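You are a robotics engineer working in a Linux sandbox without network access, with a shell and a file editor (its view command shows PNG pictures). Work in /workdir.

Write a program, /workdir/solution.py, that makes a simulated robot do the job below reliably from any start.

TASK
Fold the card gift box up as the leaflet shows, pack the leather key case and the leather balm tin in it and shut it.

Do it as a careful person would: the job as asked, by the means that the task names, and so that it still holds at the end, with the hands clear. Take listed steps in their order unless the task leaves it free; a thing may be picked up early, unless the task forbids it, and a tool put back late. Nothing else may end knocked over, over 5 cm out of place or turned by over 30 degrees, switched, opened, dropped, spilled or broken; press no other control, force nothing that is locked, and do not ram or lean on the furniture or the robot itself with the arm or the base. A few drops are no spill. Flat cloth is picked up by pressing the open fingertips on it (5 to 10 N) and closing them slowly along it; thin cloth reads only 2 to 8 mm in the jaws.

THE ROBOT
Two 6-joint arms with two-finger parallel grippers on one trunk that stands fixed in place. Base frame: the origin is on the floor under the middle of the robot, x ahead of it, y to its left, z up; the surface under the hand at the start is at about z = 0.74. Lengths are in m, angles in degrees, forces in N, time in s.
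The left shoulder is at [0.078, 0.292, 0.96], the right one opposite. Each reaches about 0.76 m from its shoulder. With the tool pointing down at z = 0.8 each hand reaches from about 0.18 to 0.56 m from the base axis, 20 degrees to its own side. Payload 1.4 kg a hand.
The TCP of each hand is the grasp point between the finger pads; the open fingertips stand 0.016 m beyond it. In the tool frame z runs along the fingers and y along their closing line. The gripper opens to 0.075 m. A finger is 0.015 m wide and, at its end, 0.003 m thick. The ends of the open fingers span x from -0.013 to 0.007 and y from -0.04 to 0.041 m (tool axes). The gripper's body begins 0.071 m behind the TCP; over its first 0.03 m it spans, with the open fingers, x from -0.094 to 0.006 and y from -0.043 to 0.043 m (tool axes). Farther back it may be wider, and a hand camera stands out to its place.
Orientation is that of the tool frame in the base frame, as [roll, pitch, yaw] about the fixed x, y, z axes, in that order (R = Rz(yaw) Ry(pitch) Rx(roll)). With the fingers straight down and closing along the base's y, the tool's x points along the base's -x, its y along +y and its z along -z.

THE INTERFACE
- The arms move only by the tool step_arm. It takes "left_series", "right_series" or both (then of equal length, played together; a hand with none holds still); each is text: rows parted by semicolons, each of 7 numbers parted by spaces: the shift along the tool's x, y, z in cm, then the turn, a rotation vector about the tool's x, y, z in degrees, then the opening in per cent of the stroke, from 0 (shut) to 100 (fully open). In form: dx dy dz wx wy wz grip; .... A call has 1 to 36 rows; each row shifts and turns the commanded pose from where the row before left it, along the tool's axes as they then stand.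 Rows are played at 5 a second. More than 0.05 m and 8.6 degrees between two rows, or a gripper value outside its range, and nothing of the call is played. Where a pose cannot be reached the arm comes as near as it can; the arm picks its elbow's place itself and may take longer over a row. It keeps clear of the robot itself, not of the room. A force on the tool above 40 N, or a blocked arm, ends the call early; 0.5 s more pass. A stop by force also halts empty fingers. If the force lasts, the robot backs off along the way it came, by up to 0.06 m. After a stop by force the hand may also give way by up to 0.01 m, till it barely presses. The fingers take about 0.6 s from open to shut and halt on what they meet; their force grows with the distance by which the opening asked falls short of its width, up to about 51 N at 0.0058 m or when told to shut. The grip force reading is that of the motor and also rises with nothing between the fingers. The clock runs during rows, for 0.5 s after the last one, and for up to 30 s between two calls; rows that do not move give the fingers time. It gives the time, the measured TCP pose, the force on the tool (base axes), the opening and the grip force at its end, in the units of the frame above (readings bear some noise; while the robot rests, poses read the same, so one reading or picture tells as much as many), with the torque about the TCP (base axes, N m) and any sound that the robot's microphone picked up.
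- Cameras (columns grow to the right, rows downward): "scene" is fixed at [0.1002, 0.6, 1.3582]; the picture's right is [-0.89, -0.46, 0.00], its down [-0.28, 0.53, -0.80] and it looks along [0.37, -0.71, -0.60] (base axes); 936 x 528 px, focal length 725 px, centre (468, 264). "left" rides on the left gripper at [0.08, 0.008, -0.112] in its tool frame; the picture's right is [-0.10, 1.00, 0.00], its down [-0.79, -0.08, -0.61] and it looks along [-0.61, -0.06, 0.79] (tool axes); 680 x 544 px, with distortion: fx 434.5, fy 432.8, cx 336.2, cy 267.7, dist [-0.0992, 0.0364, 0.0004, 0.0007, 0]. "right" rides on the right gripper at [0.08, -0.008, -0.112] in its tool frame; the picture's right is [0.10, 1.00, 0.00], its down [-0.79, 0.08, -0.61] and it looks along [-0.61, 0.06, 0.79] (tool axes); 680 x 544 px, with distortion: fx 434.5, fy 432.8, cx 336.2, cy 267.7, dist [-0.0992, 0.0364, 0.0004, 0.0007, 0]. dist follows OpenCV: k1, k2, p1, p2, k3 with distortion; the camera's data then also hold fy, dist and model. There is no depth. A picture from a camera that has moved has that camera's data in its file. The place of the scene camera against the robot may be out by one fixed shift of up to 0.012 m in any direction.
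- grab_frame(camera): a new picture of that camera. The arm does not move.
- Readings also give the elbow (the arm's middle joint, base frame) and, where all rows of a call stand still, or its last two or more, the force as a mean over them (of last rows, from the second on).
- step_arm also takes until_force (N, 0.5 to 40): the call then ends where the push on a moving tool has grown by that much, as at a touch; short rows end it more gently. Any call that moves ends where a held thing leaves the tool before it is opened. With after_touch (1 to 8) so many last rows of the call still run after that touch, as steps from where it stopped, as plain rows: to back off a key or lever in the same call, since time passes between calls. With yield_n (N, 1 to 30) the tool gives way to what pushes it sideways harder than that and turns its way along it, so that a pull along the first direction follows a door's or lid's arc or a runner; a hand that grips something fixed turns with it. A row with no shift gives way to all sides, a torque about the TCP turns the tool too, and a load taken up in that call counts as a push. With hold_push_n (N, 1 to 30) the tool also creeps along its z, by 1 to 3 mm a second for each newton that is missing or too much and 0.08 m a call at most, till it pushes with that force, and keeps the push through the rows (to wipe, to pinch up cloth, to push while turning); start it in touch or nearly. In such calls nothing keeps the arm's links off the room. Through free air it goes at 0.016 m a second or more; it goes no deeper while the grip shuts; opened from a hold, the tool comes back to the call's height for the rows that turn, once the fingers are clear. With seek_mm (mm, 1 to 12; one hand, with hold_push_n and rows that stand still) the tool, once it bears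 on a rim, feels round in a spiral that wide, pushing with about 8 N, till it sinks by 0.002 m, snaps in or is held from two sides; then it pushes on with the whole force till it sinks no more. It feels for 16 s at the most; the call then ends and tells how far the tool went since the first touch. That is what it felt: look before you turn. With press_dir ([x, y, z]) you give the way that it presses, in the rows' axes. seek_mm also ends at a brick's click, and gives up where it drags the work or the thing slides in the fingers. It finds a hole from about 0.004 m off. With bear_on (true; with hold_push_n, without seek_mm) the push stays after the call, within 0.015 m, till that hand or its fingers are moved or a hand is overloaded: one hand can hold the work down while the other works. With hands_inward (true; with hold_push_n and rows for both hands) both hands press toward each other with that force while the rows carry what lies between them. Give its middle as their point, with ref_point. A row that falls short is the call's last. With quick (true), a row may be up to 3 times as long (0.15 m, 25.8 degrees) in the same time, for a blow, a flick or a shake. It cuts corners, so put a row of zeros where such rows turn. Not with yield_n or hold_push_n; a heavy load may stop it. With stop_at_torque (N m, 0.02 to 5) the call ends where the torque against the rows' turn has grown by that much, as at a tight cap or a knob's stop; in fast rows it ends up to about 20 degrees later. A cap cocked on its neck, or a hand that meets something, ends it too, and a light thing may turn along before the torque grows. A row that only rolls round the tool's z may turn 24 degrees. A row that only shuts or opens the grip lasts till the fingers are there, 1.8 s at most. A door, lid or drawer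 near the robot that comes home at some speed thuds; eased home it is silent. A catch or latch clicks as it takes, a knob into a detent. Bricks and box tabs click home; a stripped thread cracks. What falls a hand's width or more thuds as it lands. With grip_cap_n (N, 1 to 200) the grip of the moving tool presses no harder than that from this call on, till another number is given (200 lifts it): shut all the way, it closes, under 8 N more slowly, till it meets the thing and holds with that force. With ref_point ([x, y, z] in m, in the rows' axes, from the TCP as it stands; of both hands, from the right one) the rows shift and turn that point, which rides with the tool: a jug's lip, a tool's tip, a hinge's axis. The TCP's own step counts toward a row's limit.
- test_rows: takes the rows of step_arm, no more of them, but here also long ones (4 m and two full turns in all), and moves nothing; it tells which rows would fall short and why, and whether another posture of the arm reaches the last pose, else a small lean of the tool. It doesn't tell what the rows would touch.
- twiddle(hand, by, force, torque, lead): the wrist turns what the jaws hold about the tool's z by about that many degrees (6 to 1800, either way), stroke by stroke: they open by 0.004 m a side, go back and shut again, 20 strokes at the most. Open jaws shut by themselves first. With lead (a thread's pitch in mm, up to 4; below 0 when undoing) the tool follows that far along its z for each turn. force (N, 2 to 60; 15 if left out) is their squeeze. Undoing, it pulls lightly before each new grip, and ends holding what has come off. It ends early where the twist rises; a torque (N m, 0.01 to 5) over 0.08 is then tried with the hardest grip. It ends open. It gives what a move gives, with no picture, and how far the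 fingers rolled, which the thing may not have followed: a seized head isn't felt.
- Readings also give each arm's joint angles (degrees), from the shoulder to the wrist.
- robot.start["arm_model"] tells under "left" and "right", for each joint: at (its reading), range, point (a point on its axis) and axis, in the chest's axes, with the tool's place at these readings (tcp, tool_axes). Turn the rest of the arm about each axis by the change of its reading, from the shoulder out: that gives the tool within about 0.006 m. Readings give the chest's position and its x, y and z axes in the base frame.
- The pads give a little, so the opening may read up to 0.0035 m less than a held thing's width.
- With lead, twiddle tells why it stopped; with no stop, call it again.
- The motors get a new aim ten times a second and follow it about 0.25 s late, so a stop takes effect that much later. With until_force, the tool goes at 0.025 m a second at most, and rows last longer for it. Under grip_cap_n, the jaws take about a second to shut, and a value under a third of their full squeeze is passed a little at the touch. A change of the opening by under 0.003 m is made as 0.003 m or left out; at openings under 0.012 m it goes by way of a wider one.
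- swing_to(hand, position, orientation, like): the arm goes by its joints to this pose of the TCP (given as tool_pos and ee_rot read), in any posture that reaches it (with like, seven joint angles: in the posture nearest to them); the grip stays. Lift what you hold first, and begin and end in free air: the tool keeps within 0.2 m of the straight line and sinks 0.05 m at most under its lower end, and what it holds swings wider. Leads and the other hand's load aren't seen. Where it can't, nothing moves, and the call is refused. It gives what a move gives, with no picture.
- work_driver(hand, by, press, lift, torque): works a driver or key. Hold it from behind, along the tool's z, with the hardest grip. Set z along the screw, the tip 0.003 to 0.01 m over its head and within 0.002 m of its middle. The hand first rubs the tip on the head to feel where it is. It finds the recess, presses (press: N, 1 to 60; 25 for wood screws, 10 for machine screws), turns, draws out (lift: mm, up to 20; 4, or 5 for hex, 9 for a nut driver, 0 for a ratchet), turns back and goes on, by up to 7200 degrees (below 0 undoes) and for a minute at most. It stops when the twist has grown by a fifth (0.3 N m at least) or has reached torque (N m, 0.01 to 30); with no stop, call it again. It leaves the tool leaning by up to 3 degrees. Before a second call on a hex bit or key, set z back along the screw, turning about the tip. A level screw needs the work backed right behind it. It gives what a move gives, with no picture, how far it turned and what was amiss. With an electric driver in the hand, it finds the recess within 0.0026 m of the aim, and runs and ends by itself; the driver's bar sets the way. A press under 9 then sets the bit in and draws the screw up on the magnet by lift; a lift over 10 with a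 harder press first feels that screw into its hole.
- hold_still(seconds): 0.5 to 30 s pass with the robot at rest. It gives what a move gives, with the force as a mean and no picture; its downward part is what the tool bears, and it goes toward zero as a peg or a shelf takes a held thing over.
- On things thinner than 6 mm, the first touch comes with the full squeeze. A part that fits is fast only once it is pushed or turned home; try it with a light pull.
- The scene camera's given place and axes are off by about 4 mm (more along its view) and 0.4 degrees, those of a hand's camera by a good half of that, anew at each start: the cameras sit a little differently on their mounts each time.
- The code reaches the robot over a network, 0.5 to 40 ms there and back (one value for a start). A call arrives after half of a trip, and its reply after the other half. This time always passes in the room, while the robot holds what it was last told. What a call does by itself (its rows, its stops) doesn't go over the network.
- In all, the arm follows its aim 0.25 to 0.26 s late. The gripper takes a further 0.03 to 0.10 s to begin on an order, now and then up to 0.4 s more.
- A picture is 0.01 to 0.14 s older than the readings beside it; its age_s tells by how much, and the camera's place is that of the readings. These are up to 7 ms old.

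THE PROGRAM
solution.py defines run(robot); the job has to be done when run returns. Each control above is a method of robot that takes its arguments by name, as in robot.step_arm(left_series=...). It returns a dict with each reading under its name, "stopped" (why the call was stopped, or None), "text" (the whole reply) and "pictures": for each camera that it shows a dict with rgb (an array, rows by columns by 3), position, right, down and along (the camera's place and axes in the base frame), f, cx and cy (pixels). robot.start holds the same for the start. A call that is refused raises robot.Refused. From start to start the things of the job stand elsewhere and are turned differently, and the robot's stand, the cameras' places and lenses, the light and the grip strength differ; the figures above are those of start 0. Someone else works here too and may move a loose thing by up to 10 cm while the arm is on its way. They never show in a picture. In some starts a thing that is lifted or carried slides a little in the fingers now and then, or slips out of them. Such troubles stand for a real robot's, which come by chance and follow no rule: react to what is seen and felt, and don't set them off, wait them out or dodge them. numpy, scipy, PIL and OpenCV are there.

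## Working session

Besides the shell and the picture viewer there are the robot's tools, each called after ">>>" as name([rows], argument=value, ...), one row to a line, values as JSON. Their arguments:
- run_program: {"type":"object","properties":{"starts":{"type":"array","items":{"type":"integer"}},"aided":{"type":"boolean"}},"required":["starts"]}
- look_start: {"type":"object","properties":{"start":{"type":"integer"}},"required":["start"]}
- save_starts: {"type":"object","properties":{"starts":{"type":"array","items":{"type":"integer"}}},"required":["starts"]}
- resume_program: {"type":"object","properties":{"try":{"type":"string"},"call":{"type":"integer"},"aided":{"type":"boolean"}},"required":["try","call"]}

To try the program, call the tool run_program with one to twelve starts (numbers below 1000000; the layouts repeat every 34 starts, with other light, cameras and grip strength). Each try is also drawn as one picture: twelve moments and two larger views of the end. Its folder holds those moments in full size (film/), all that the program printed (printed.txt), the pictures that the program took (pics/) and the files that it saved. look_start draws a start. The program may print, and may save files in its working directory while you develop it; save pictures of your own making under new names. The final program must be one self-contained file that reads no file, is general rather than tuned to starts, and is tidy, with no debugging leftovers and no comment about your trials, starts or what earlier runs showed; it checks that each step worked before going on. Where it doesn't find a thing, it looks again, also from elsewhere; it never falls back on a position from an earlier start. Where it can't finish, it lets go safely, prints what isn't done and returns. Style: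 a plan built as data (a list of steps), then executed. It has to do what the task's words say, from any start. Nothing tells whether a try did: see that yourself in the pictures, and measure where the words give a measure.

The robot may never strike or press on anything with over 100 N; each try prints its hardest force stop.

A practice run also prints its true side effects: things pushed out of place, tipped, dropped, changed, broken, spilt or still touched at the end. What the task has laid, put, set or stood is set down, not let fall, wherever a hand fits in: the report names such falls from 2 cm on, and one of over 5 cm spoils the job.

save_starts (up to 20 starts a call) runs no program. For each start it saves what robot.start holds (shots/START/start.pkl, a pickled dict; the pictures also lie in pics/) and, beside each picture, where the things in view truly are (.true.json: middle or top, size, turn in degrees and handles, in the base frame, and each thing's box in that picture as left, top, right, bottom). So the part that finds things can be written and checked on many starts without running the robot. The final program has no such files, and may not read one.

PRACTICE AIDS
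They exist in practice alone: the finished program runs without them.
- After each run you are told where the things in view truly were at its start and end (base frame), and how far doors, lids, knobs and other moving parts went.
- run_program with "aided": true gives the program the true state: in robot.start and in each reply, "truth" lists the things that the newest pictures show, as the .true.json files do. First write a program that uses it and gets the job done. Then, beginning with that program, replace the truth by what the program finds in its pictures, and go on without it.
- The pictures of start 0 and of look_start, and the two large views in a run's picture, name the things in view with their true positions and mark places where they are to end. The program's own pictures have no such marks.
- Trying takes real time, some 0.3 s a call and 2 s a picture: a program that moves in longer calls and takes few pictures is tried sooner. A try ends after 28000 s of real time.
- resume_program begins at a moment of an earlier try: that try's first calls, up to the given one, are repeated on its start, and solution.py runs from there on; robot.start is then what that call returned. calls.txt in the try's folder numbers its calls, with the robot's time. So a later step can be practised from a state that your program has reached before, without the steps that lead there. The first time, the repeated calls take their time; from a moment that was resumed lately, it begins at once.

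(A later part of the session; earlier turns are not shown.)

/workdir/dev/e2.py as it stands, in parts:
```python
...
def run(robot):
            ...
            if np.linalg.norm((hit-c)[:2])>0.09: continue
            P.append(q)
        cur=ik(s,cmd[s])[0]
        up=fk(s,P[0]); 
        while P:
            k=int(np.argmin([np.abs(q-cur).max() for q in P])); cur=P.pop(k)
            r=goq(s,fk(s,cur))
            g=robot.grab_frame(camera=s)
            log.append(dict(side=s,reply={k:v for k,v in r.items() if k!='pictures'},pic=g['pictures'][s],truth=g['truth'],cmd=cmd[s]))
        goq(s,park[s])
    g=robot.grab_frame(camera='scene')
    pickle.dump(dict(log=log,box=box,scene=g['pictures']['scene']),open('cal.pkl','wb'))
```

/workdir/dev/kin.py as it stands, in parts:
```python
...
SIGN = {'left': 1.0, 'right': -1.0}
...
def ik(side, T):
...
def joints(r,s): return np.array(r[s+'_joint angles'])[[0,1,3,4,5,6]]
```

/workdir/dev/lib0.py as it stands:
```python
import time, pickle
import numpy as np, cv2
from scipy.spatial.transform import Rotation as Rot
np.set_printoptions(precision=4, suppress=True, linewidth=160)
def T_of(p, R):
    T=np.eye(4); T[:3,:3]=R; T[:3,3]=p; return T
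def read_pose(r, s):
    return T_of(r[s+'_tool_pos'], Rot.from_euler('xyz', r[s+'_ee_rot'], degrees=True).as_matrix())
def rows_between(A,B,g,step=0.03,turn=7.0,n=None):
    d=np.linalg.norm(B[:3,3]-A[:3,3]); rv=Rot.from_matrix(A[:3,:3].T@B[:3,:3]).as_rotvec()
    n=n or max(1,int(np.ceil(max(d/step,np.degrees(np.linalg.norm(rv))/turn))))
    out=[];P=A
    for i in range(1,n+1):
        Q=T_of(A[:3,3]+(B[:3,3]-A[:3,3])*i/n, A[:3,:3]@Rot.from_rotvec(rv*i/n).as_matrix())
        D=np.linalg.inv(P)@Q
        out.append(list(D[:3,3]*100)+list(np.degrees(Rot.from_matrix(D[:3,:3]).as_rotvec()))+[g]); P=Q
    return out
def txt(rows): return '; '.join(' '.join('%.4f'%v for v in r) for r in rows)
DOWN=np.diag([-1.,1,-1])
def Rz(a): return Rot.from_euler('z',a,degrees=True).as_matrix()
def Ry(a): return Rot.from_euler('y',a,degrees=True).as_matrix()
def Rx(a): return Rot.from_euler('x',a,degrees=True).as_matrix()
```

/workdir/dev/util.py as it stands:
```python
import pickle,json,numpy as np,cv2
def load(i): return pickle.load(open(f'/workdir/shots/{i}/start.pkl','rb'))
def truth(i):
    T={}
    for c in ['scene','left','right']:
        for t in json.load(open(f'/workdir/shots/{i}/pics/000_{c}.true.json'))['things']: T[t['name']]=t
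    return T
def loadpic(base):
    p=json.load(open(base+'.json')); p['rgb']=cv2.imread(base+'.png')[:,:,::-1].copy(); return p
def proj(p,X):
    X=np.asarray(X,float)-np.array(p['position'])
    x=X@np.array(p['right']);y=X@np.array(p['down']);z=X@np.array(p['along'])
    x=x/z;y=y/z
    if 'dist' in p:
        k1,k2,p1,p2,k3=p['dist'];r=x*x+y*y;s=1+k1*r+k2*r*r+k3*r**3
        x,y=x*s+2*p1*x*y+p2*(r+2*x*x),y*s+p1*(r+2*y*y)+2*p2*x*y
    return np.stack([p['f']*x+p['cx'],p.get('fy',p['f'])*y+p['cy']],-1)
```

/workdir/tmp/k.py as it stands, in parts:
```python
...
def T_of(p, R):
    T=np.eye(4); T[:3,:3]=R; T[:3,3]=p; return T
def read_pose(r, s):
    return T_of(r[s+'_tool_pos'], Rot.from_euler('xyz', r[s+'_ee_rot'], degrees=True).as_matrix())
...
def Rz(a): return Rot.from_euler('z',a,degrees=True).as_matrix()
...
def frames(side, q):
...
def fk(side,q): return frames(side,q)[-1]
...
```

View /workdir/tmp/a.png

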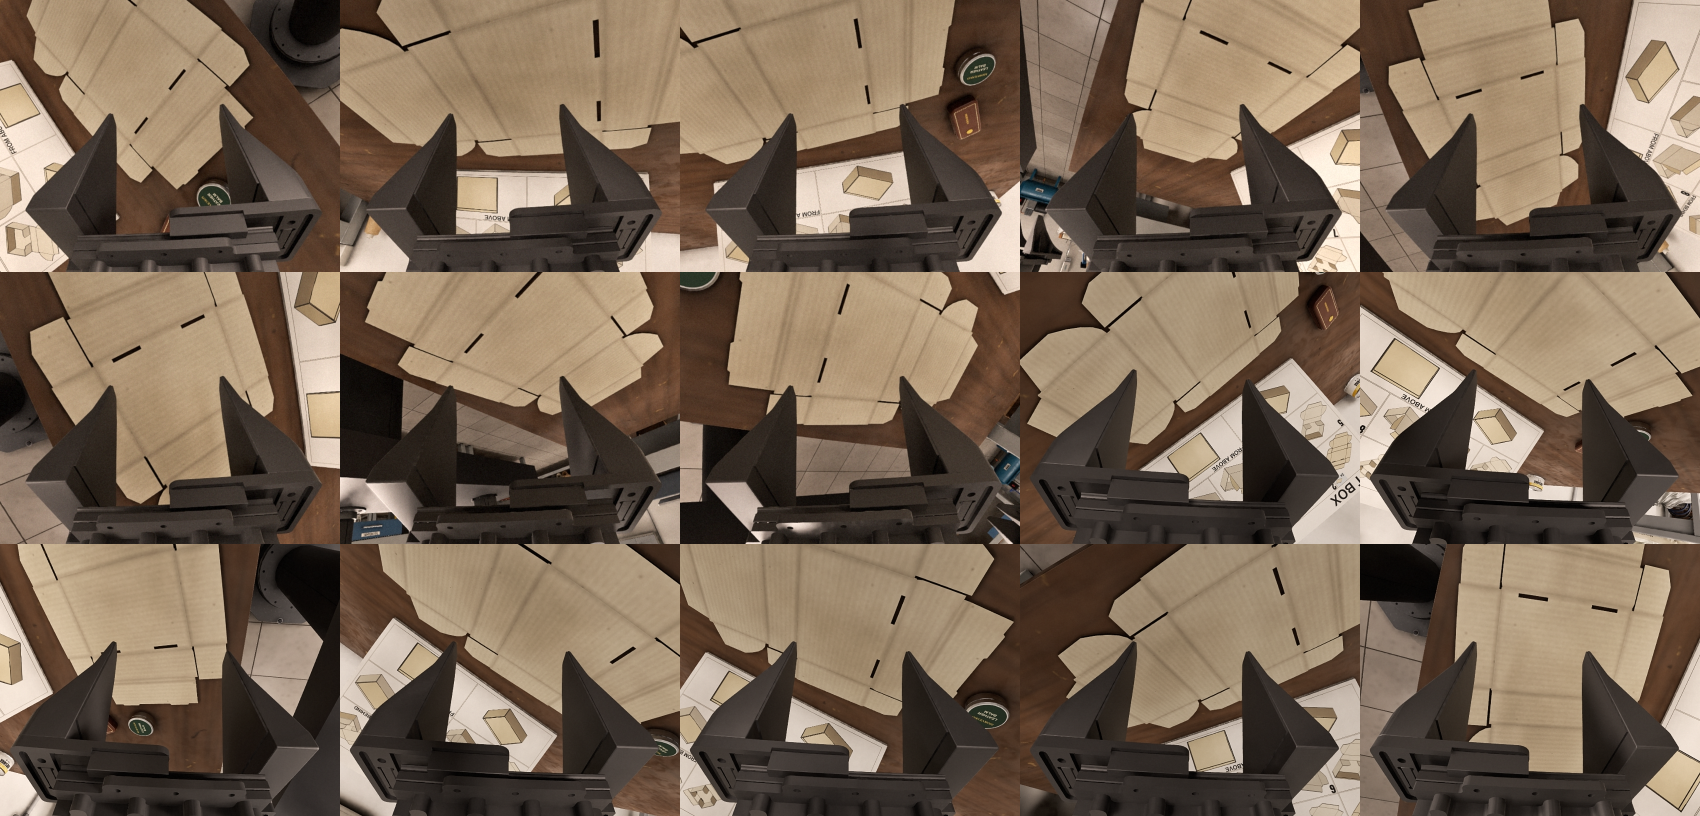

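```bash
cd /workdir; cat dev/lib0.py dev/kin.py > dev/k.py; cat > tmp/f.py <<'E'
import sys; sys.path.insert(0,'dev')
from util import *
from k import *
def toolcam(p,side):
    s=SIGN[side]; q=dict(p); q['position']=[0.08,0.008*s,-0.112]
    r=np.array([-0.0969*s,0.9952,0]);a=np.array([-0.6098,-0.0594*s,0.79]);q['right']=r;q['along']=a;q['down']=np.cross(a,r);return q
st=load(0)
for s in SIGN:
    P=read_pose(st,s);p=st['pictures'][s]
    print(s,P[:3,:3].T@(p['position']-P[:3,3]),[P[:3,:3].T@p[k] for k in('right','down','along')])
def view(p,f,U,V,S=6):
    u,v=np.meshgrid(np.arange(U[0]*S,U[1]*S)/S,np.arange(V[0]*S,V[1]*S)/S)
    uv=proj(p,f(u,v)/1000).astype(np.float32)
    im=cv2.remap(p['rgb'][:,:,::-1],uv[...,0],uv[...,1],cv2.INTER_CUBIC)
    im=(255*(im/255.)**0.5).astype(np.uint8)
    for a in range(U[0],U[1],10): cv2.line(im,((a-U[0])*S,0),((a-U[0])*S,im.shape[0]),(0,255,255));cv2.putText(im,str(a),((a-U[0])*S,12),0,.4,(0,0,255))
    for a in range(V[0],V[1],10): cv2.line(im,(0,(a-V[0])*S),(im.shape[1],(a-V[0])*S),(0,255,255));cv2.putText(im,str(a),(2,(a-V[0])*S),0,.4,(0,0,255))
    return im
pc=toolcam(loadpic('runs/003_start7/pics/012_right'),'right');po=toolcam(loadpic('runs/003_start7/pics/008_right'),'right')
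a=view(pc,lambda u,v:np.stack([0*u+7,u,v],-1),(-60,60),(-100,30),5)
b=view(po,lambda u,v:np.stack([0*u+7,u,v],-1),(-70,70),(-100,30),5)
s=load(13);p=s['pictures']['scene'];P=read_pose(s,'right')
q=dict(p);q['position']=P[:3,:3].T@(p['position']-P[:3,3])
for k in('right','down','along'):q[k]=P[:3,:3].T@p[k]
c=view(q,lambda u,v:np.stack([u,0*u-42,v],-1),(-110,30),(-100,30),5)
cv2.imwrite('tmp/a.png',np.hstack([a,b,c]))
E
python3 tmp/f.py
```

```text
left [ 0.0787  0.0084 -0.1125] [array([-0.0969,  0.9952,  0.0011]), array([-0.7866, -0.0759, -0.6128]), array([-0.6098, -0.0602,  0.7902])]
right [ 0.0792 -0.0073 -0.1119] [array([0.0973, 0.9953, 0.0011]), array([-0.7864,  0.0776, -0.6128]), array([-0.61  ,  0.0587,  0.7903])]
```

View /workdir/tmp/a.png

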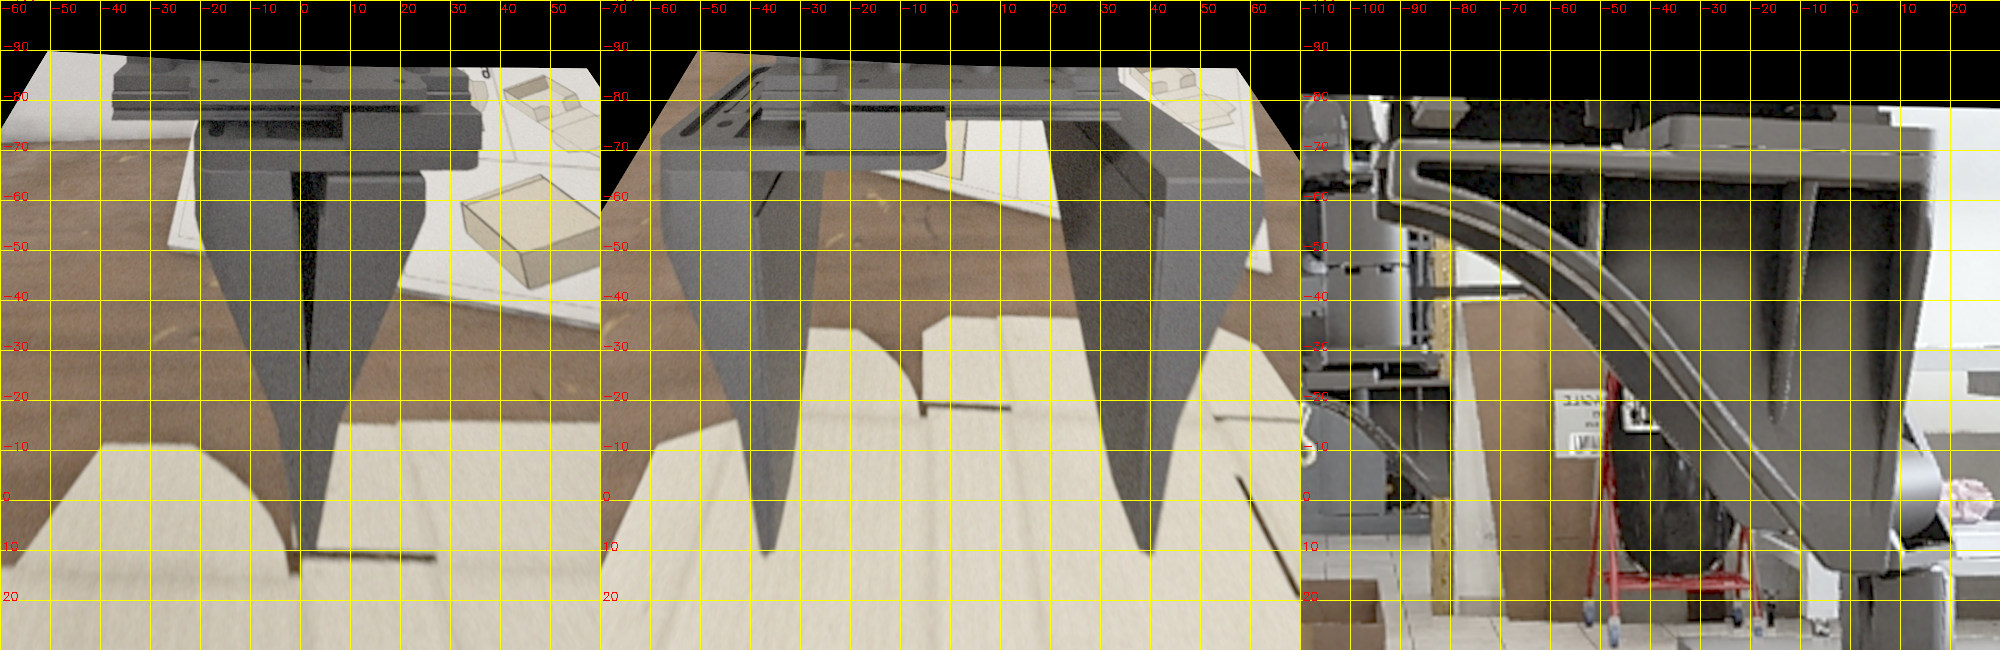

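```bash
cd /workdir; cat > dev/vis0.py <<'E'
HALF=[(0,-176),(30.5,-176),(32,-178.5),(64.5,-178.5),(66,-176),(81.3,-176),(84.3,-121),(88,-121),(88,-66),(90,-66),(90,-125.5),(126,-125.5),(136.3,-106),(136.3,-65.5),(138,-65.5),(138,64),(136.3,64),(136.3,102),(126,121),(90.5,121),(90.5,65),(87,65),(87,118),(83,118),(83,124),(88,124.8),(94,127.5),(100,132.5),(107,140.5),(116,154),(125,170),(125,218),(83,233),(83,241),(77.5,241),(65.5,283.5),(0,283.5)]
OUTLINE=np.array(HALF[1:-1]+[(-x,y) for x,y in HALF[-2:0:-1]],float)/1000
SLOTS=[np.array([(x0,-64),(x0,-59.4),(x1,-59.4),(x1,-64)],float)/1000 for x0,x1 in((29.5,66),(-66,-29.5))]
def samples(poly,step=0.004,trim=0.0015):
    P=[];N=[];I=[]
    for k,(a,b) in enumerate(zip(poly,np.roll(poly,-1,0))):
        L=np.linalg.norm(b-a)
        if L<0.004: continue
        t=(b-a)/L
        for u in np.linspace(trim,L-trim,max(2,int(L/step))):
            P.append(a+t*u);N.append([t[1],-t[0]]);I.append(k)
    return np.array(P),np.array(N),np.array(I)
def cam_pose(p):
    R=np.array([p['right'],p['down'],p['along']],float).T
    u,_,v=np.linalg.svd(R)
    return T_of(p['position'],u@v)
def project(p,C,X):
    Y=(X-C[:3,3])@C[:3,:3]; z=np.maximum(Y[...,2],1e-3)
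    x=Y[...,0]/z;y=Y[...,1]/z
    if 'dist' in p:
        k1,k2,p1,p2,k3=p['dist'];r=np.minimum(x*x+y*y,2.0);s=1+k1*r+k2*r*r+k3*r**3
        x,y=x*s+2*p1*x*y+p2*(r+2*x*x),y*s+p1*(r+2*y*y)+2*p2*x*y
    return np.stack([p['f']*x+p['cx']-0.5,p.get('fy',p['f'])*y+p['cy']-0.5],-1)
def mount(side):
    s=SIGN[side]; r=np.array([-0.0971*s,0.9953,0.0011]);a=np.array([-0.6099,-0.0594*s,0.7902]);d=np.cross(a,r)
    u,_,v=np.linalg.svd(np.array([r,d,a]).T)
    return T_of([0.079,0.0079*s,-0.1122],u@v)
def hand_mask(p,side,gap):
    m=np.zeros(p['rgb'].shape[:2],np.uint8);C=mount(side)
    for s in(1,-1):
        F=np.array([(x,s*(gap*500+y),z) for x0,x1,t,z in((-7,7,3,16),(-38,8,8,-17),(-75,9,25,-56),(-94,9,25,-71)) for x in(x0,x1) for y in(0,t)])/1000
        cv2.fillConvexPoly(m,cv2.convexHull(project(p,C,F).astype(np.int32)),1)
    B=np.array([(9,y,z) for y in(-62,62) for z in(-65,-90)])/1000
    cv2.fillConvexPoly(m,cv2.convexHull(project(p,C,B).astype(np.int32)),1)
    return cv2.dilate(m,np.ones((19,19),np.uint8))
def twist(x): return T_of(x[:3],Rot.from_rotvec(x[3:6]).as_matrix())
def find_edges(img,mask,uv,n,reach):
    t=np.arange(-reach-2,reach+3,dtype=np.float32)
    Q=(uv[:,None]+t[None,:,None]*n[:,None]).astype(np.float32)
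    v=cv2.remap(img,Q[...,0],Q[...,1],cv2.INTER_LINEAR,borderMode=cv2.BORDER_REPLICATE)
    bad=cv2.remap(mask,Q[...,0],Q[...,1],cv2.INTER_NEAREST,borderMode=cv2.BORDER_CONSTANT,borderValue=1)[:,1:-1]>0
    g=v[:,:-2]-v[:,2:]
    peak=(g[:,1:-1]>=g[:,:-2])&(g[:,1:-1]>g[:,2:])&~bad[:,1:-1]
    score=np.where(peak,np.minimum(g[:,1:-1],0.3)*(1-0.5*np.abs(t[2:-2])/reach),0)
    k=score.argmax(1)+1;i=np.arange(len(k))
    a,b,c=g[i,k-1],g[i,k],g[i,k+1]
    off=t[1:-1][k]+0.5*(a-c)/np.minimum(a-2*b+c,-1e-6)
    return off,(score.max(1)>0)&(b>0.12)&~bad[:,reach+1]
def fit_camera(p,C,B,mask,verbose=False):
    g=cv2.GaussianBlur(p['rgb'][...,1].astype(np.float32),(0,0),0.8); g/=np.percentile(g,80)
    parts=[samples(OUTLINE)]+[samples(s,0.003) for s in SLOTS]
    P=np.vstack([a[0] for a in parts]);N=np.vstack([a[1] for a in parts]);slot=np.arange(len(P))>=len(parts[0][0])
    I=np.concatenate([a[2]+100*k for k,a in enumerate(parts)])
    slit=(np.abs(np.abs(P[:,0])-0.089)<0.003)&(np.abs(P[:,1])<0.122)
    P=np.c_[P,np.full(len(P),0.0015)]@B[:3,:3].T+B[:3,3];N=np.c_[N,np.zeros(len(N))]@B[:3,:3].T
    Tn=np.cross([0,0,1],N)
    for reach in(50,40,30,20,12,8,5,3,3):
        facing=((C[:3,3]-P)*N).sum(1)>0
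        X=P-np.outer(facing&~slot,[0,0,SIDE])
        uv=project(p,C,X);t=project(p,C,X+Tn*1e-3)-uv;n=np.c_[t[:,1],-t[:,0]];n/=np.linalg.norm(n,axis=1)[:,None]+1e-9
        n*=np.sign(((project(p,C,X+N*1e-3)-uv)*n).sum(1))[:,None]
        off,ok=find_edges(g,mask,uv,n,reach)
        if reach>5: ok&=~slit
        x=np.zeros(6)
        J=np.stack([((project(p,C@twist(e*1e-5),X)-uv)*n).sum(1)/1e-5 for e in np.eye(6)],1)[ok];r=off[ok]
        pr=np.diag([1/0.01]*3+[1/0.06]*3)*reach*0.3 if reach>5 else np.eye(6)
        for k in range(6):
            w=1/(1+((r-J@x)/(reach*(0.6 if k<2 else 0.2)))**2)
            x=np.linalg.solve(J.T@(J*w[:,None])+pr@pr,J.T@(w*r))
        C=C@twist(x)
    res=r-J@x
    return C,dict(n=ok.sum(),rms=np.sqrt(np.mean(res**2)),med=np.median(np.abs(res)),cov=np.linalg.inv(J.T@J),uv=uv[ok],nrm=n[ok],off=off[ok],X=X[ok],I=I[ok],res=res,facing=facing[ok],scale=np.abs(((project(p,C,X+N*1e-3)-project(p,C,X))*n).sum(1))[ok],P=((P-B[:3,3])@B[:3,:3])[ok])
SIDE=0.003
E
cat dev/lib0.py dev/kin.py dev/vis0.py > dev/k.py; cat > tmp/c.py <<'E'
import sys; sys.path.insert(0,'dev')
from k import *
out={};ims=[]
for st in (7,8,14):
    D=pickle.load(open(f'runs/004_start{st}/cal.pkl','rb'));b=D['box'];B=T_of([*b['centre'][:2],0.7415],Rz(b['yaw']))
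    out[st]=[]
    for l in D['log']:
        p=l['pic'];s=l['side'];C0=cam_pose(p);m=hand_mask(p,s,0.075)
        C,info=fit_camera(p,C0,B,m)
        M=np.linalg.inv(mount(s));A=C@M;A0=C0@M
        if st==7:print(st,s,info['n'],'%.2f %.2f'%(info['rms'],info['med']),np.round((A[:3,3]-A0[:3,3])*1000,1),np.round(np.degrees(Rot.from_matrix(A0[:3,:3].T@A[:3,:3]).as_rotvec()),1),joints(l['reply'],s))
        out[st].append(dict(side=s,q=joints(l['reply'],s),C=C,C0=C0,info=info,P=read_pose(l['reply'],s),B=B))
        im=p['rgb'][:,:,::-1].copy()
        for u in info['uv']: cv2.circle(im,tuple(np.round(u).astype(int)),1,(0,0,255),-1)
        im[m>0]//=2
        ims.append(im)
    print(st,[(o['info']['n'],round(o['info']['med'],2)) for o in out[st] if o['info']['med']>0.5 or o['info']['n']<120])
pickle.dump(out,open('tmp/fit.pkl','wb'))
cv2.imwrite('tmp/a.png',np.hstack([ims[0],ims[20]]))
E
python3 tmp/c.py
```

```text
7 left 395 0.76 0.28 [ 4.4  8.8 -2.4] [1.5 1.3 2.9] [ 11.   17.2 100.2  63.7  59.5 -41.2]
7 left 310 1.06 0.18 [ 5.8 10.3 -3.9] [1.3 2.5 3.4] [ 34.5  28.2  97.9  45.3  71.1 -28.1]
7 left 249 0.94 0.20 [ 7.3 11.7 -2.9] [1.3 2.8 3.9] [ 45.2  27.6  90.9  54.4  84.1 -22.5]
7 left 222 0.74 0.08 [ 8.9 11.7 -2.5] [0.7 2.7 4.1] [ 55.7  42.9  63.   74.1  90.  -12.6]
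7 left 212 0.99 0.26 [ 9.3  8.8 -0.9] [1.5 2.5 4.7] [ 54.1  54.3  59.2  76.3 101.1 -26.6]
7 left 298 0.64 0.21 [11.1  8.8 -5.2] [3.  1.7 4.7] [ 58.4  48.5  53.4  71.3  97.7 -60.2]
7 left 317 0.52 0.21 [10.   7.1 -4.4] [2.8 0.9 5.3] [ 60.5  35.9  78.2  61.3 113.6 -72.1]
7 left 345 0.61 0.19 [ 7.8  6.3 -3.8] [2.7 0.9 5.2] [ 54.8  10.6 112.3  46.1 104.3 -69.3]
7 left 390 0.97 0.34 [ 5.4  5.4 -3.4] [2.2 0.4 3.4] [ 29.4  21.5 110.5  41.5  68.8 -85.4]
7 left 333 0.88 0.22 [ 6.3  7.8 -2.8] [2.4 0.6 3.7] [ 33.2  37.2  71.1  65.   79.7 -78.8]
7 left 378 1.14 0.42 [ 3.6  9.9 -7. ] [1.  2.7 3.3] [ 23.8  19.2 120.7  15.1  67.3 -17.4]
7 left 325 0.92 0.19 [-0.4  6.5 -1.8] [-1.4  1.9  3.2] [ 21.4  28.9 105.4  43.2  59.2  41.5]
7 left 297 0.64 0.25 [ 1.4 10.4 -5.5] [-2.1  1.4  2.9] [ 35.2  28.6 110.6  28.1  61.2  59. ]
7 left 241 0.83 0.32 [ 0.2 10.7 -4.9] [-2.3  1.5  3.4] [ 36.3  24.6 111.4  31.9  71.6  60.6]
7 left 358 0.76 0.17 [-1.7  5.8 -4.1] [-1.9  1.3  3. ] [ 23.8   5.6 127.   32.1  55.6  60.5]
7 left 155 0.98 0.17 [  2.1  13.5 -10. ] [-3.1  0.9  5.4] [ 55.3  36.4  90.6  33.1 108.3  82.1]
7 right 200 0.77 0.33 [-0.7 -3.3 -3. ] [2.  1.2 0.1] [ 14.3  14.2 129.5  27.4  66.1  62.1]
7 right 244 0.94 0.34 [-1.1 -3.8 -4.1] [ 2.2  1.  -0.1] [ 17.9   9.9 129.3  28.3  69.2  66.3]
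7 right 169 0.94 0.45 [ 2.  -8.2 -0.1] [ 1.5  1.8 -0.6] [ 32.4  30.4 101.3  51.7  86.   39.6]
7 right 188 0.80 0.21 [-1.5 -5.2 -4. ] [ 1.5  2.3 -0.3] [25.4 25.3 93.4 47.7 74.9 30.4]
7 right 283 0.88 0.40 [  2.2 -10.2  -4. ] [ 0.8  2.7 -0.4] [ 38.   16.3 105.4  47.5  80.7  13.6]
7 right 230 1.02 0.17 [  8.3 -12.1  -3. ] [-0.9  2.9 -2.1] [ 54.1  24.  104.2  39.  109.6 -13.2]
7 right 275 0.61 0.29 [ 4.  -7.6 -4. ] [-2.3  1.8 -0.8] [ 31.5  12.3 115.1  39.8  81.5 -48.5]
7 right 208 0.50 0.29 [ 6.1 -9.5 -3.5] [-2.7  1.1 -1.1] [ 36.5  20.1 113.1  37.   94.1 -58. ]
7 right 277 0.71 0.11 [ 3.  -2.  -4.1] [-2.5  0.7  0.2] [ 18.6  19.8 102.7  49.8  60.2 -76.7]
7 right 261 1.00 0.35 [ 5.5 -5.8 -3.7] [-2.7 -0.  -0. ] [ 28.4  17.8 115.8  41.6  69.  -95.3]
7 right 344 0.67 0.20 [ 2.9 -0.7 -4.7] [-2.4 -1.  -0.3] [  14.8    8.7  109.6   53.6   68.6 -111.2]
7 right 165 0.59 0.20 [ 6.7 -6.  -0.4] [-1.8  1.3  0. ] [ 30.5  38.8  76.   78.8  67.2 -54.3]
7 right 176 0.62 0.22 [10.4 -8.4  1.4] [-1.8  1.6 -1.9] [ 48.8  60.9  54.4  83.  115.  -41.3]
7 right 299 0.79 0.42 [  3.4 -11.5  -4. ] [ 2.8  0.4 -1.4] [ 54.4  42.5  71.1  67.5 100.1  78.6]
7 right 312 0.59 0.20 [-1.3 -4.8 -6.6] [ 2.8 -1.  -1. ] [ 37.3  33.6  80.4  56.8  85.3 104.3]
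7 right 138 0.37 0.20 [-0.3  0.  -0.6] [ 2.2  0.7 -0.3] [ 9.7 28.9 93.4 62.7 69.  79.7]
7 []
8 []
14 []
```

View /workdir/tmp/a.png

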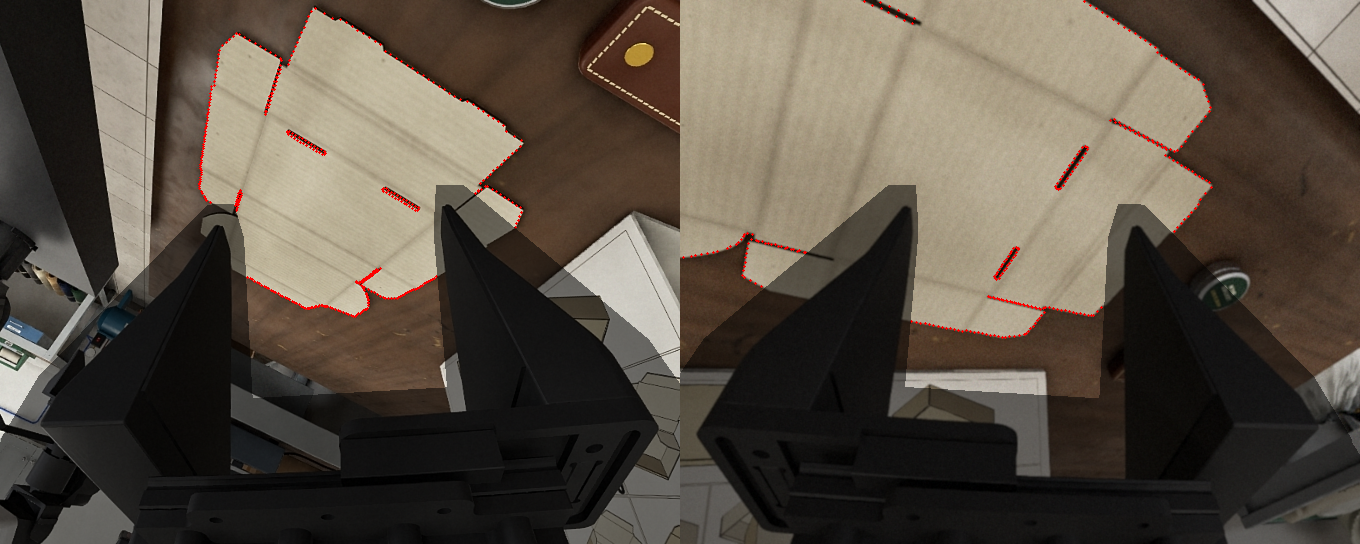

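```bash
cd /workdir; cat > tmp/c2.py <<'E'
import sys; sys.path.insert(0,'dev')
from k import *
out=pickle.load(open('tmp/fit.pkl','rb'))
L=[o['info'] for st in out for o in out[st]]
I=np.concatenate([o['I'] for o in L]);r=np.concatenate([o['res']/o['scale'] for o in L]);f=np.concatenate([o['facing'] for o in L]);sc=np.concatenate([o['scale'] for o in L])
n=len(OUTLINE)
for k in list(range(n//2))+[n-1]+[100,101,102,103]:
    m=((I==k)|(I==(n-2-k if k<100 else -1)))&(sc>0.8)
    if m.sum()>10:
        poly=OUTLINE if k<100 else SLOTS[0]; kk=k%100
        print(k,poly[kk]*1000,poly[(kk+1)%len(poly)]*1000,m.sum(),'away %.2f facing %.2f | R %.2f'%(np.median(r[m&~f]) if (m&~f).any() else 9,np.median(r[m&f]) if (m&f).any() else 9,np.median(r[m&(I==k)])))
E
python3 tmp/c2.py
```

```text
1 [  32.  -178.5] [  64.5 -178.5] 435 away 0.32 facing 0.07 | R 0.27
3 [  66. -176.] [  81.3 -176. ] 158 away -0.14 facing -0.47 | R -0.24
4 [  81.3 -176. ] [  84.3 -121. ] 986 away 0.03 facing -0.39 | R -0.17
6 [  88. -121.] [ 88. -66.] 1429 away -0.00 facing -0.17 | R -0.07
8 [ 90. -66.] [  90.  -125.5] 1334 away -0.28 facing -1.87 | R -0.56
9 [  90.  -125.5] [ 126.  -125.5] 654 away -0.14 facing -0.92 | R -0.28
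10 [ 126.  -125.5] [ 136.3 -106. ] 300 away -0.15 facing -0.14 | R -0.17
11 [ 136.3 -106. ] [136.3 -65.5] 731 away -0.11 facing -0.08 | R -0.10
13 [138.  -65.5] [138.  64.] 2688 away 0.07 facing 0.09 | R 0.09
15 [136.3  64. ] [136.3 102. ] 612 away -0.11 facing -0.15 | R -0.10
16 [136.3 102. ] [126. 121.] 302 away -0.18 facing -0.12 | R -0.18
17 [126. 121.] [ 90.5 121. ] 576 away -0.01 facing -0.17 | R -0.08
18 [ 90.5 121. ] [90.5 65. ] 1409 away 0.06 facing -0.87 | R -0.08
20 [87. 65.] [ 87. 118.] 1448 away -0.17 facing -0.38 | R -0.18
22 [ 83. 118.] [ 83. 124.] 185 away -0.52 facing 0.08 | R 0.00
23 [ 83. 124.] [ 88.  124.8] 170 away 0.00 facing -1.28 | R -0.92
24 [ 88.  124.8] [ 94.  127.5] 192 away 0.35 facing -1.06 | R -0.99
25 [ 94.  127.5] [100.  132.5] 198 away 0.44 facing -0.74 | R -0.74
26 [100.  132.5] [107.  140.5] 192 away 0.67 facing -0.04 | R -0.08
27 [107.  140.5] [116. 154.] 369 away 0.86 facing 0.13 | R 0.26
28 [116. 154.] [125. 170.] 311 away 0.34 facing -0.05 | R 0.00
29 [125. 170.] [125. 218.] 412 away 0.40 facing 0.39 | R 0.42
30 [125. 218.] [ 83. 233.] 180 away 0.03 facing 9.00 | R 0.09
31 [ 83. 233.] [ 83. 241.] 74 away -0.25 facing 0.07 | R 0.12
32 [ 83. 241.] [ 77.5 241. ] 32 away -0.33 facing 9.00 | R -0.56
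33 [ 77.5 241. ] [ 65.5 283.5] 239 away 0.07 facing 0.27 | R 0.26
34 [ 65.5 283.5] [-65.5 283.5] 66 away -0.05 facing 9.00 | R -0.05
69 [ -30.5 -176. ] [  30.5 -176. ] 425 away -0.15 facing -0.45 | R -0.18
100 [ 29.5 -64. ] [ 29.5 -59.4] 172 away -0.16 facing 0.01 | R -0.05
101 [ 29.5 -59.4] [ 66.  -59.4] 953 away 0.05 facing 0.10 | R 0.08
102 [ 66.  -59.4] [ 66. -64.] 153 away -0.31 facing -0.04 | R -0.16
103 [ 66. -64.] [ 29.5 -64. ] 908 away -0.02 facing 0.07 | R 0.01
```

```bash
cd /workdir; python3 - <<'E'
import re
s=open('dev/vis0.py').read()
s=s.replace("(32,-178.5),(64.5,-178.5),(66,-176),(81.3,-176)","(32,-178.7),(64.5,-178.7),(66,-175.8),(81.2,-175.8)").replace("(0,-176),(30.5,-176)","(0,-175.8),(30.5,-175.8)").replace("(90,-66),(90,-125.5),(126,-125.5),(136.3,-106),(136.3,-65.5)","(90.4,-66),(90.4,-125.3),(126,-125.3),(136.2,-106),(136.2,-65.5)").replace("(136.3,64),(136.3,102)","(136.2,64),(136.2,102)").replace("(94,127.5),(100,132.5),(107,140.5),(116,154),(125,170),(125,218)","(94.2,127.2),(100.3,132.1),(107.5,140.1),(116.5,153.7),(125.4,170),(125.4,218)")
s=s.replace("if reach>5: ok&=~slit","ok&=~slit if reach>5 else ~(slit&facing)")
open('dev/vis0.py','w').write(s)
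E
cat dev/lib0.py dev/kin.py dev/vis0.py > dev/k.py; python3 tmp/c.py >/dev/null; cat > tmp/c3.py <<'E'
import sys; sys.path.insert(0,'dev')
from k import *
from scipy.optimize import least_squares
out=pickle.load(open('tmp/fit.pkl','rb'))
def log6(T): return np.r_[T[:3,3],Rot.from_matrix(T[:3,:3]).as_rotvec()]
for st in out:
  for s in ('left','right'):
    L=[o for o in out[st] if o['side']==s]
    if st!=7 or s!='left': continue
    for o in L:
        q=ik(s,o['C0']@np.linalg.inv(mount(s)))[0]
        print(np.round(q),np.round(ik(s,o['C']@np.linalg.inv(mount(s)))[0]-q,2),np.round(np.sqrt(np.diag(o['info']['cov']))*0.4*[1000,1000,1000,57,57,57],2))
E
python3 tmp/c3.py
```

```text
[ 11.  17. 101.  64.  59. -41.] [-1.34  2.4  -2.52  3.15 -0.09 -5.57] [0.18 0.14 0.09 0.02 0.02 0.03]
[ 35.  28.  98.  45.  71. -28.] [-1.28  2.35 -2.8   3.84  0.01 -5.59] [0.14 0.07 0.05 0.01 0.02 0.02]
[ 45.  27.  91.  54.  84. -23.] [-1.47  2.07 -2.29  3.42 -0.07 -5.64] [0.21 0.17 0.07 0.03 0.03 0.03]
[ 56.  43.  64.  74.  90. -12.] [-1.36  1.9  -2.17  3.07  0.1  -5.47] [0.23 0.24 0.08 0.04 0.04 0.02]
[ 54.  54.  60.  76. 101. -27.] [-1.24  2.56 -3.6   3.67  0.15 -5.4 ] [0.23 0.24 0.09 0.06 0.04 0.03]
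[ 58.  48.  54.  71.  98. -60.] [-1.5   3.02 -4.13  4.28 -0.05 -5.65] [0.21 0.17 0.06 0.03 0.03 0.02]
[ 60.  36.  79.  61. 114. -72.] [-1.58  1.91 -2.    2.63 -0.04 -5.79] [0.19 0.29 0.08 0.05 0.03 0.01]
[ 55.  10. 112.  46. 104. -69.] [-1.63  1.84 -1.48  2.25 -0.26 -6.11] [0.18 0.24 0.11 0.04 0.03 0.02]
[ 29.  21. 111.  41.  69. -85.] [-1.13  2.12 -2.37  3.08  0.18 -5.52] [0.08 0.09 0.05 0.02 0.01 0.01]
[ 33.  37.  71.  65.  80. -79.] [-1.16  2.6  -3.69  3.89  0.1  -5.34] [0.18 0.19 0.07 0.02 0.03 0.03]
[ 24.  19. 121.  15.  67. -17.] [-1.3   2.32 -2.46  3.7  -0.5  -5.84] [0.08 0.08 0.05 0.01 0.01 0.01]
[ 21.  29. 106.  43.  59.  42.] [-0.62  1.98 -2.66  3.74 -0.13 -5.21] [0.09 0.13 0.07 0.02 0.02 0.01]
[ 35.  28. 111.  28.  61.  59.] [-1.2   1.9  -2.22  3.78 -0.22 -5.56] [0.1  0.11 0.07 0.03 0.02 0.01]
[ 36.  24. 112.  32.  72.  61.] [-1.11  1.82 -1.98  3.39 -0.19 -5.43] [0.11 0.13 0.06 0.03 0.02 0.01]
[ 24.   5. 127.  32.  56.  61.] [-0.64  1.93 -1.88  3.21 -0.23 -5.34] [0.16 0.16 0.1  0.02 0.02 0.01]
[ 55.  36.  91.  33. 108.  82.] [-1.34  1.89 -1.97  3.11 -0.8  -5.61] [0.25 0.2  0.09 0.04 0.04 0.01]
```

```bash
cd /workdir; cat > tmp/c4.py <<'E'
import sys; sys.path.insert(0,'dev')
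from k import *
from scipy.optimize import least_squares
out=pickle.load(open('tmp/fit.pkl','rb'))
def log6(T): return np.r_[T[:3,3],Rot.from_matrix(T[:3,:3]).as_rotvec()]
AX=[2,1,1,1,0,2]
def torque(s,q):
    F=frames(s,q)
    com=[(1,F[1]@[0,0,0.132,1],1.2),(2,F[2]@[-0.05,0,0.12,1],1.0),(3,F[3]@[0,0,0.06,1],0.45),(4,F[4]@[0,0,0.02,1],0.4),(5,F[5]@[0,0,0.08,1],0.6)]
    sg=[-SIGN[s],1,1,1,-SIGN[s],-SIGN[s]]
    return np.array([sum(np.cross(c[:3]-F[j][:3,3],[0,0,-9.81*m])@F[j][:3,AX[j]]*sg[j] for k,c,m in com if k>=j) for j in range(6)])
groups=[(st,s) for st in out for s in('left','right')]
data=[]
for gi,(st,s) in enumerate(groups):
    L=[o for o in out[st] if o['side']==s];prev=None
    for o in L:
        q=ik(s,o['P'])[0]; q=ik(s,o['C0']@np.linalg.inv(mount(s)))[0]
        d=np.zeros(6) if prev is None else np.clip((q-prev)/1.0,-1,1);prev=q
        data.append((gi,list(out).index(st),s,q,torque(s,q),d,o))
def run(useT,useD,useM=True):
    def res(x,full=False):
        R=[];E=[]
        for gi,si,s,q,t,d,o in data:
            g=x[gi*12:gi*12+12];b=x[72+si*3:75+si*3];k=x[81:87];bl=x[87:93]
            C=fk(s,q+g[:6]+useT*k*t+useD*bl*d)@mount(s)@twist(g[6:]*[1e-3,1e-3,1e-3,.01745,.01745,.01745])
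            Bn=T_of(o['B'][:3,3]+[b[0]*1e-3,b[1]*1e-3,0],Rz(b[2])@o['B'][:3,:3])
            Ct=Bn@np.linalg.inv(o['B'])@o['C']
            A=C@np.linalg.inv(mount(s));At=Ct@np.linalg.inv(mount(s))
            R+=list((At[:3,3]-A[:3,3])*1000/0.7)+list(np.degrees(log6(np.linalg.inv(A)@At)[3:])/0.15)
            if full:E.append(np.r_[(At[:3,3]-A[:3,3])*1000,ik(s,At)[0]-ik(s,A)[0]])
        if full: return np.array(E)
        pri=np.r_[np.tile([3]*6+[2.]*3+[.25]*3,6),[0.3]*9,[3]*12]
        return np.r_[R,x/pri]
    x=least_squares(res,np.zeros(93)).x
    E=res(x,True);print(useT,useD,'rms',E.std(0).round(2),'k',x[81:87].round(3),'bl',x[87:].round(3))
    return x,E
run(0,0);run(1,0);x,E=run(1,1)
print(x[:72].reshape(6,12).round(2));print(x[72:81])
for (gi,si,s,q,t,d,o),e in list(zip(data,E))[:16]: print(e.round(2),t.round(2),d.round())
E
python3 tmp/c4.py
```

```text
0 0 rms [2.17 1.61 1.51 0.25 0.64 1.33 0.75 0.18 0.23] k [0. 0. 0. 0. 0. 0.] bl [0. 0. 0. 0. 0. 0.]
1 0 rms [1.96 1.55 1.56 0.24 0.65 1.37 0.79 0.19 0.23] k [ 0.     0.03  -0.035  0.926 -0.288  0.   ] bl [0. 0. 0. 0. 0. 0.]
1 1 rms [1.75 1.47 1.54 0.19 0.65 1.37 0.79 0.19 0.24] k [ 0.     0.018 -0.011  0.809 -0.308  0.   ] bl [-0.178 -0.006  0.003 -0.008 -0.058 -0.048]
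[[-0.86  1.55 -1.93  3.01 -0.17 -5.2   1.04 -1.19 -0.46  0.22  0.06  0.04]
 [-0.7   1.5  -2.46  3.61  0.14 -1.78 -1.97 -3.88  1.46 -0.05  0.07  0.13]
 [ 0.08 -0.69  2.25 -3.15  0.16  4.53  1.04  0.79 -9.6  -0.05  0.04 -0.06]
 [-0.59  0.62 -0.72  0.98  0.28 -2.41 -1.56  1.22 -0.86 -0.07  0.11  0.13]
 [ 0.32 -0.45  1.49 -1.56 -0.51 -0.68 -3.57  1.76 -6.25  0.01 -0.1   0.08]
 [-1.56  3.23 -5.58  8.09  0.52 -3.56  1.75 -6.55 -1.88  0.15 -0.01 -0.11]]
[-2.1903 -0.4667 -0.0623  1.74   -1.5999 -0.0623 -3.63   -3.9299 -0.646 ]
[ 0.75  0.86 -0.27 -0.21  0.21 -0.18  0.11 -0.07 -0.09] [ 0.    7.03  4.73 -0.03  0.28  0.  ] [0. 0. 0. 0. 0. 0.]
[-0.2  -0.53  0.42  0.14  0.2  -0.42  0.44  0.12  0.04] [ 0.    8.48  4.78  0.22  0.18 -0.  ] [ 1.  1. -1. -1.  1.  1.]
[-0.32  0.25 -0.04  0.02  0.04 -0.04  0.13  0.02  0.  ] [ 0.    8.55  4.93  0.19  0.06 -0.  ] [ 1. -1. -1.  1.  1.  1.]
[-0.02 -0.61  0.24  0.1  -0.01 -0.06 -0.06  0.16  0.14] [ 0.   10.19  4.85 -0.   -0.    0.  ] [ 1.  1. -1.  1.  1.  1.]
[ 1.81 -0.8   0.99 -0.12  0.55 -1.24  0.71  0.08  0.09] [ 0.   10.93  4.55 -0.26 -0.1   0.  ] [-1.  1. -1.  1.  1. -1.]
[ 0.46 -0.92 -0.19 -0.04  0.75 -1.35  0.88 -0.17 -0.14] [ 0.   10.9   5.02  0.18 -0.07  0.  ] [ 1. -1. -1. -1. -1. -1.]
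[ 0.11  0.62 -1.05 -0.08 -0.17  0.48 -0.42 -0.09 -0.18] [ 0.    9.52  4.92  0.12 -0.22 -0.  ] [ 1. -1.  1. -1.  1. -1.]
[ 0.27  1.92 -2.88 -0.38 -0.2   0.85 -0.82 -0.35 -0.34] [ 0.    6.36  4.94  0.29 -0.13  0.  ] [-1. -1.  1. -1. -1.  1.]
[ 0.04  1.5   0.01 -0.14 -0.18  0.25 -0.09  0.15 -0.14] [0.   7.4  4.53 0.17 0.2  0.  ] [-1.  1. -1. -1. -1. -1.]
[ 0.37 -1.47  2.05  0.19  0.21 -0.8   0.54  0.15  0.15] [0.   9.78 5.02 0.18 0.1  0.  ] [ 1.  1. -1.  1.  1.  1.]
[ 0.61  0.54 -0.1  -0.26  0.1  -0.05 -0.02 -0.4  -0.24] [0.   7.23 4.66 0.63 0.19 0.  ] [-1. -1.  1. -1. -1.  1.]
[ 0.61 -1.5   1.54  0.22  0.06 -0.54  0.46  0.12  0.29] [ 0.    8.12  4.34  0.06  0.28 -0.  ] [-1.  1. -1.  1. -1.  1.]
[ 0.14  0.53  0.07  0.   -0.   -0.15  0.32  0.22 -0.09] [0.   8.14 4.39 0.33 0.26 0.  ] [ 1. -0.  1. -1.  1.  1.]
[-0.32  0.09 -0.12  0.11 -0.07  0.05  0.02  0.24  0.01] [ 0.    7.78  4.52  0.32  0.17 -0.  ] [ 1. -1.  1.  1.  1.  1.]
[-0.71 -0.33 -1.01  0.16  0.04  0.16 -0.2   0.11  0.05] [ 0.    5.46  4.73  0.38  0.3  -0.  ] [-1. -1.  1.  0. -1. -0.]
[ 0.15 -0.94  0.19 -0.08  0.02 -0.04 -0.19 -0.38 -0.24] [ 0.    9.72  5.05  0.51 -0.16 -0.  ] [ 1.  1. -1.  1.  1.  1.]
```

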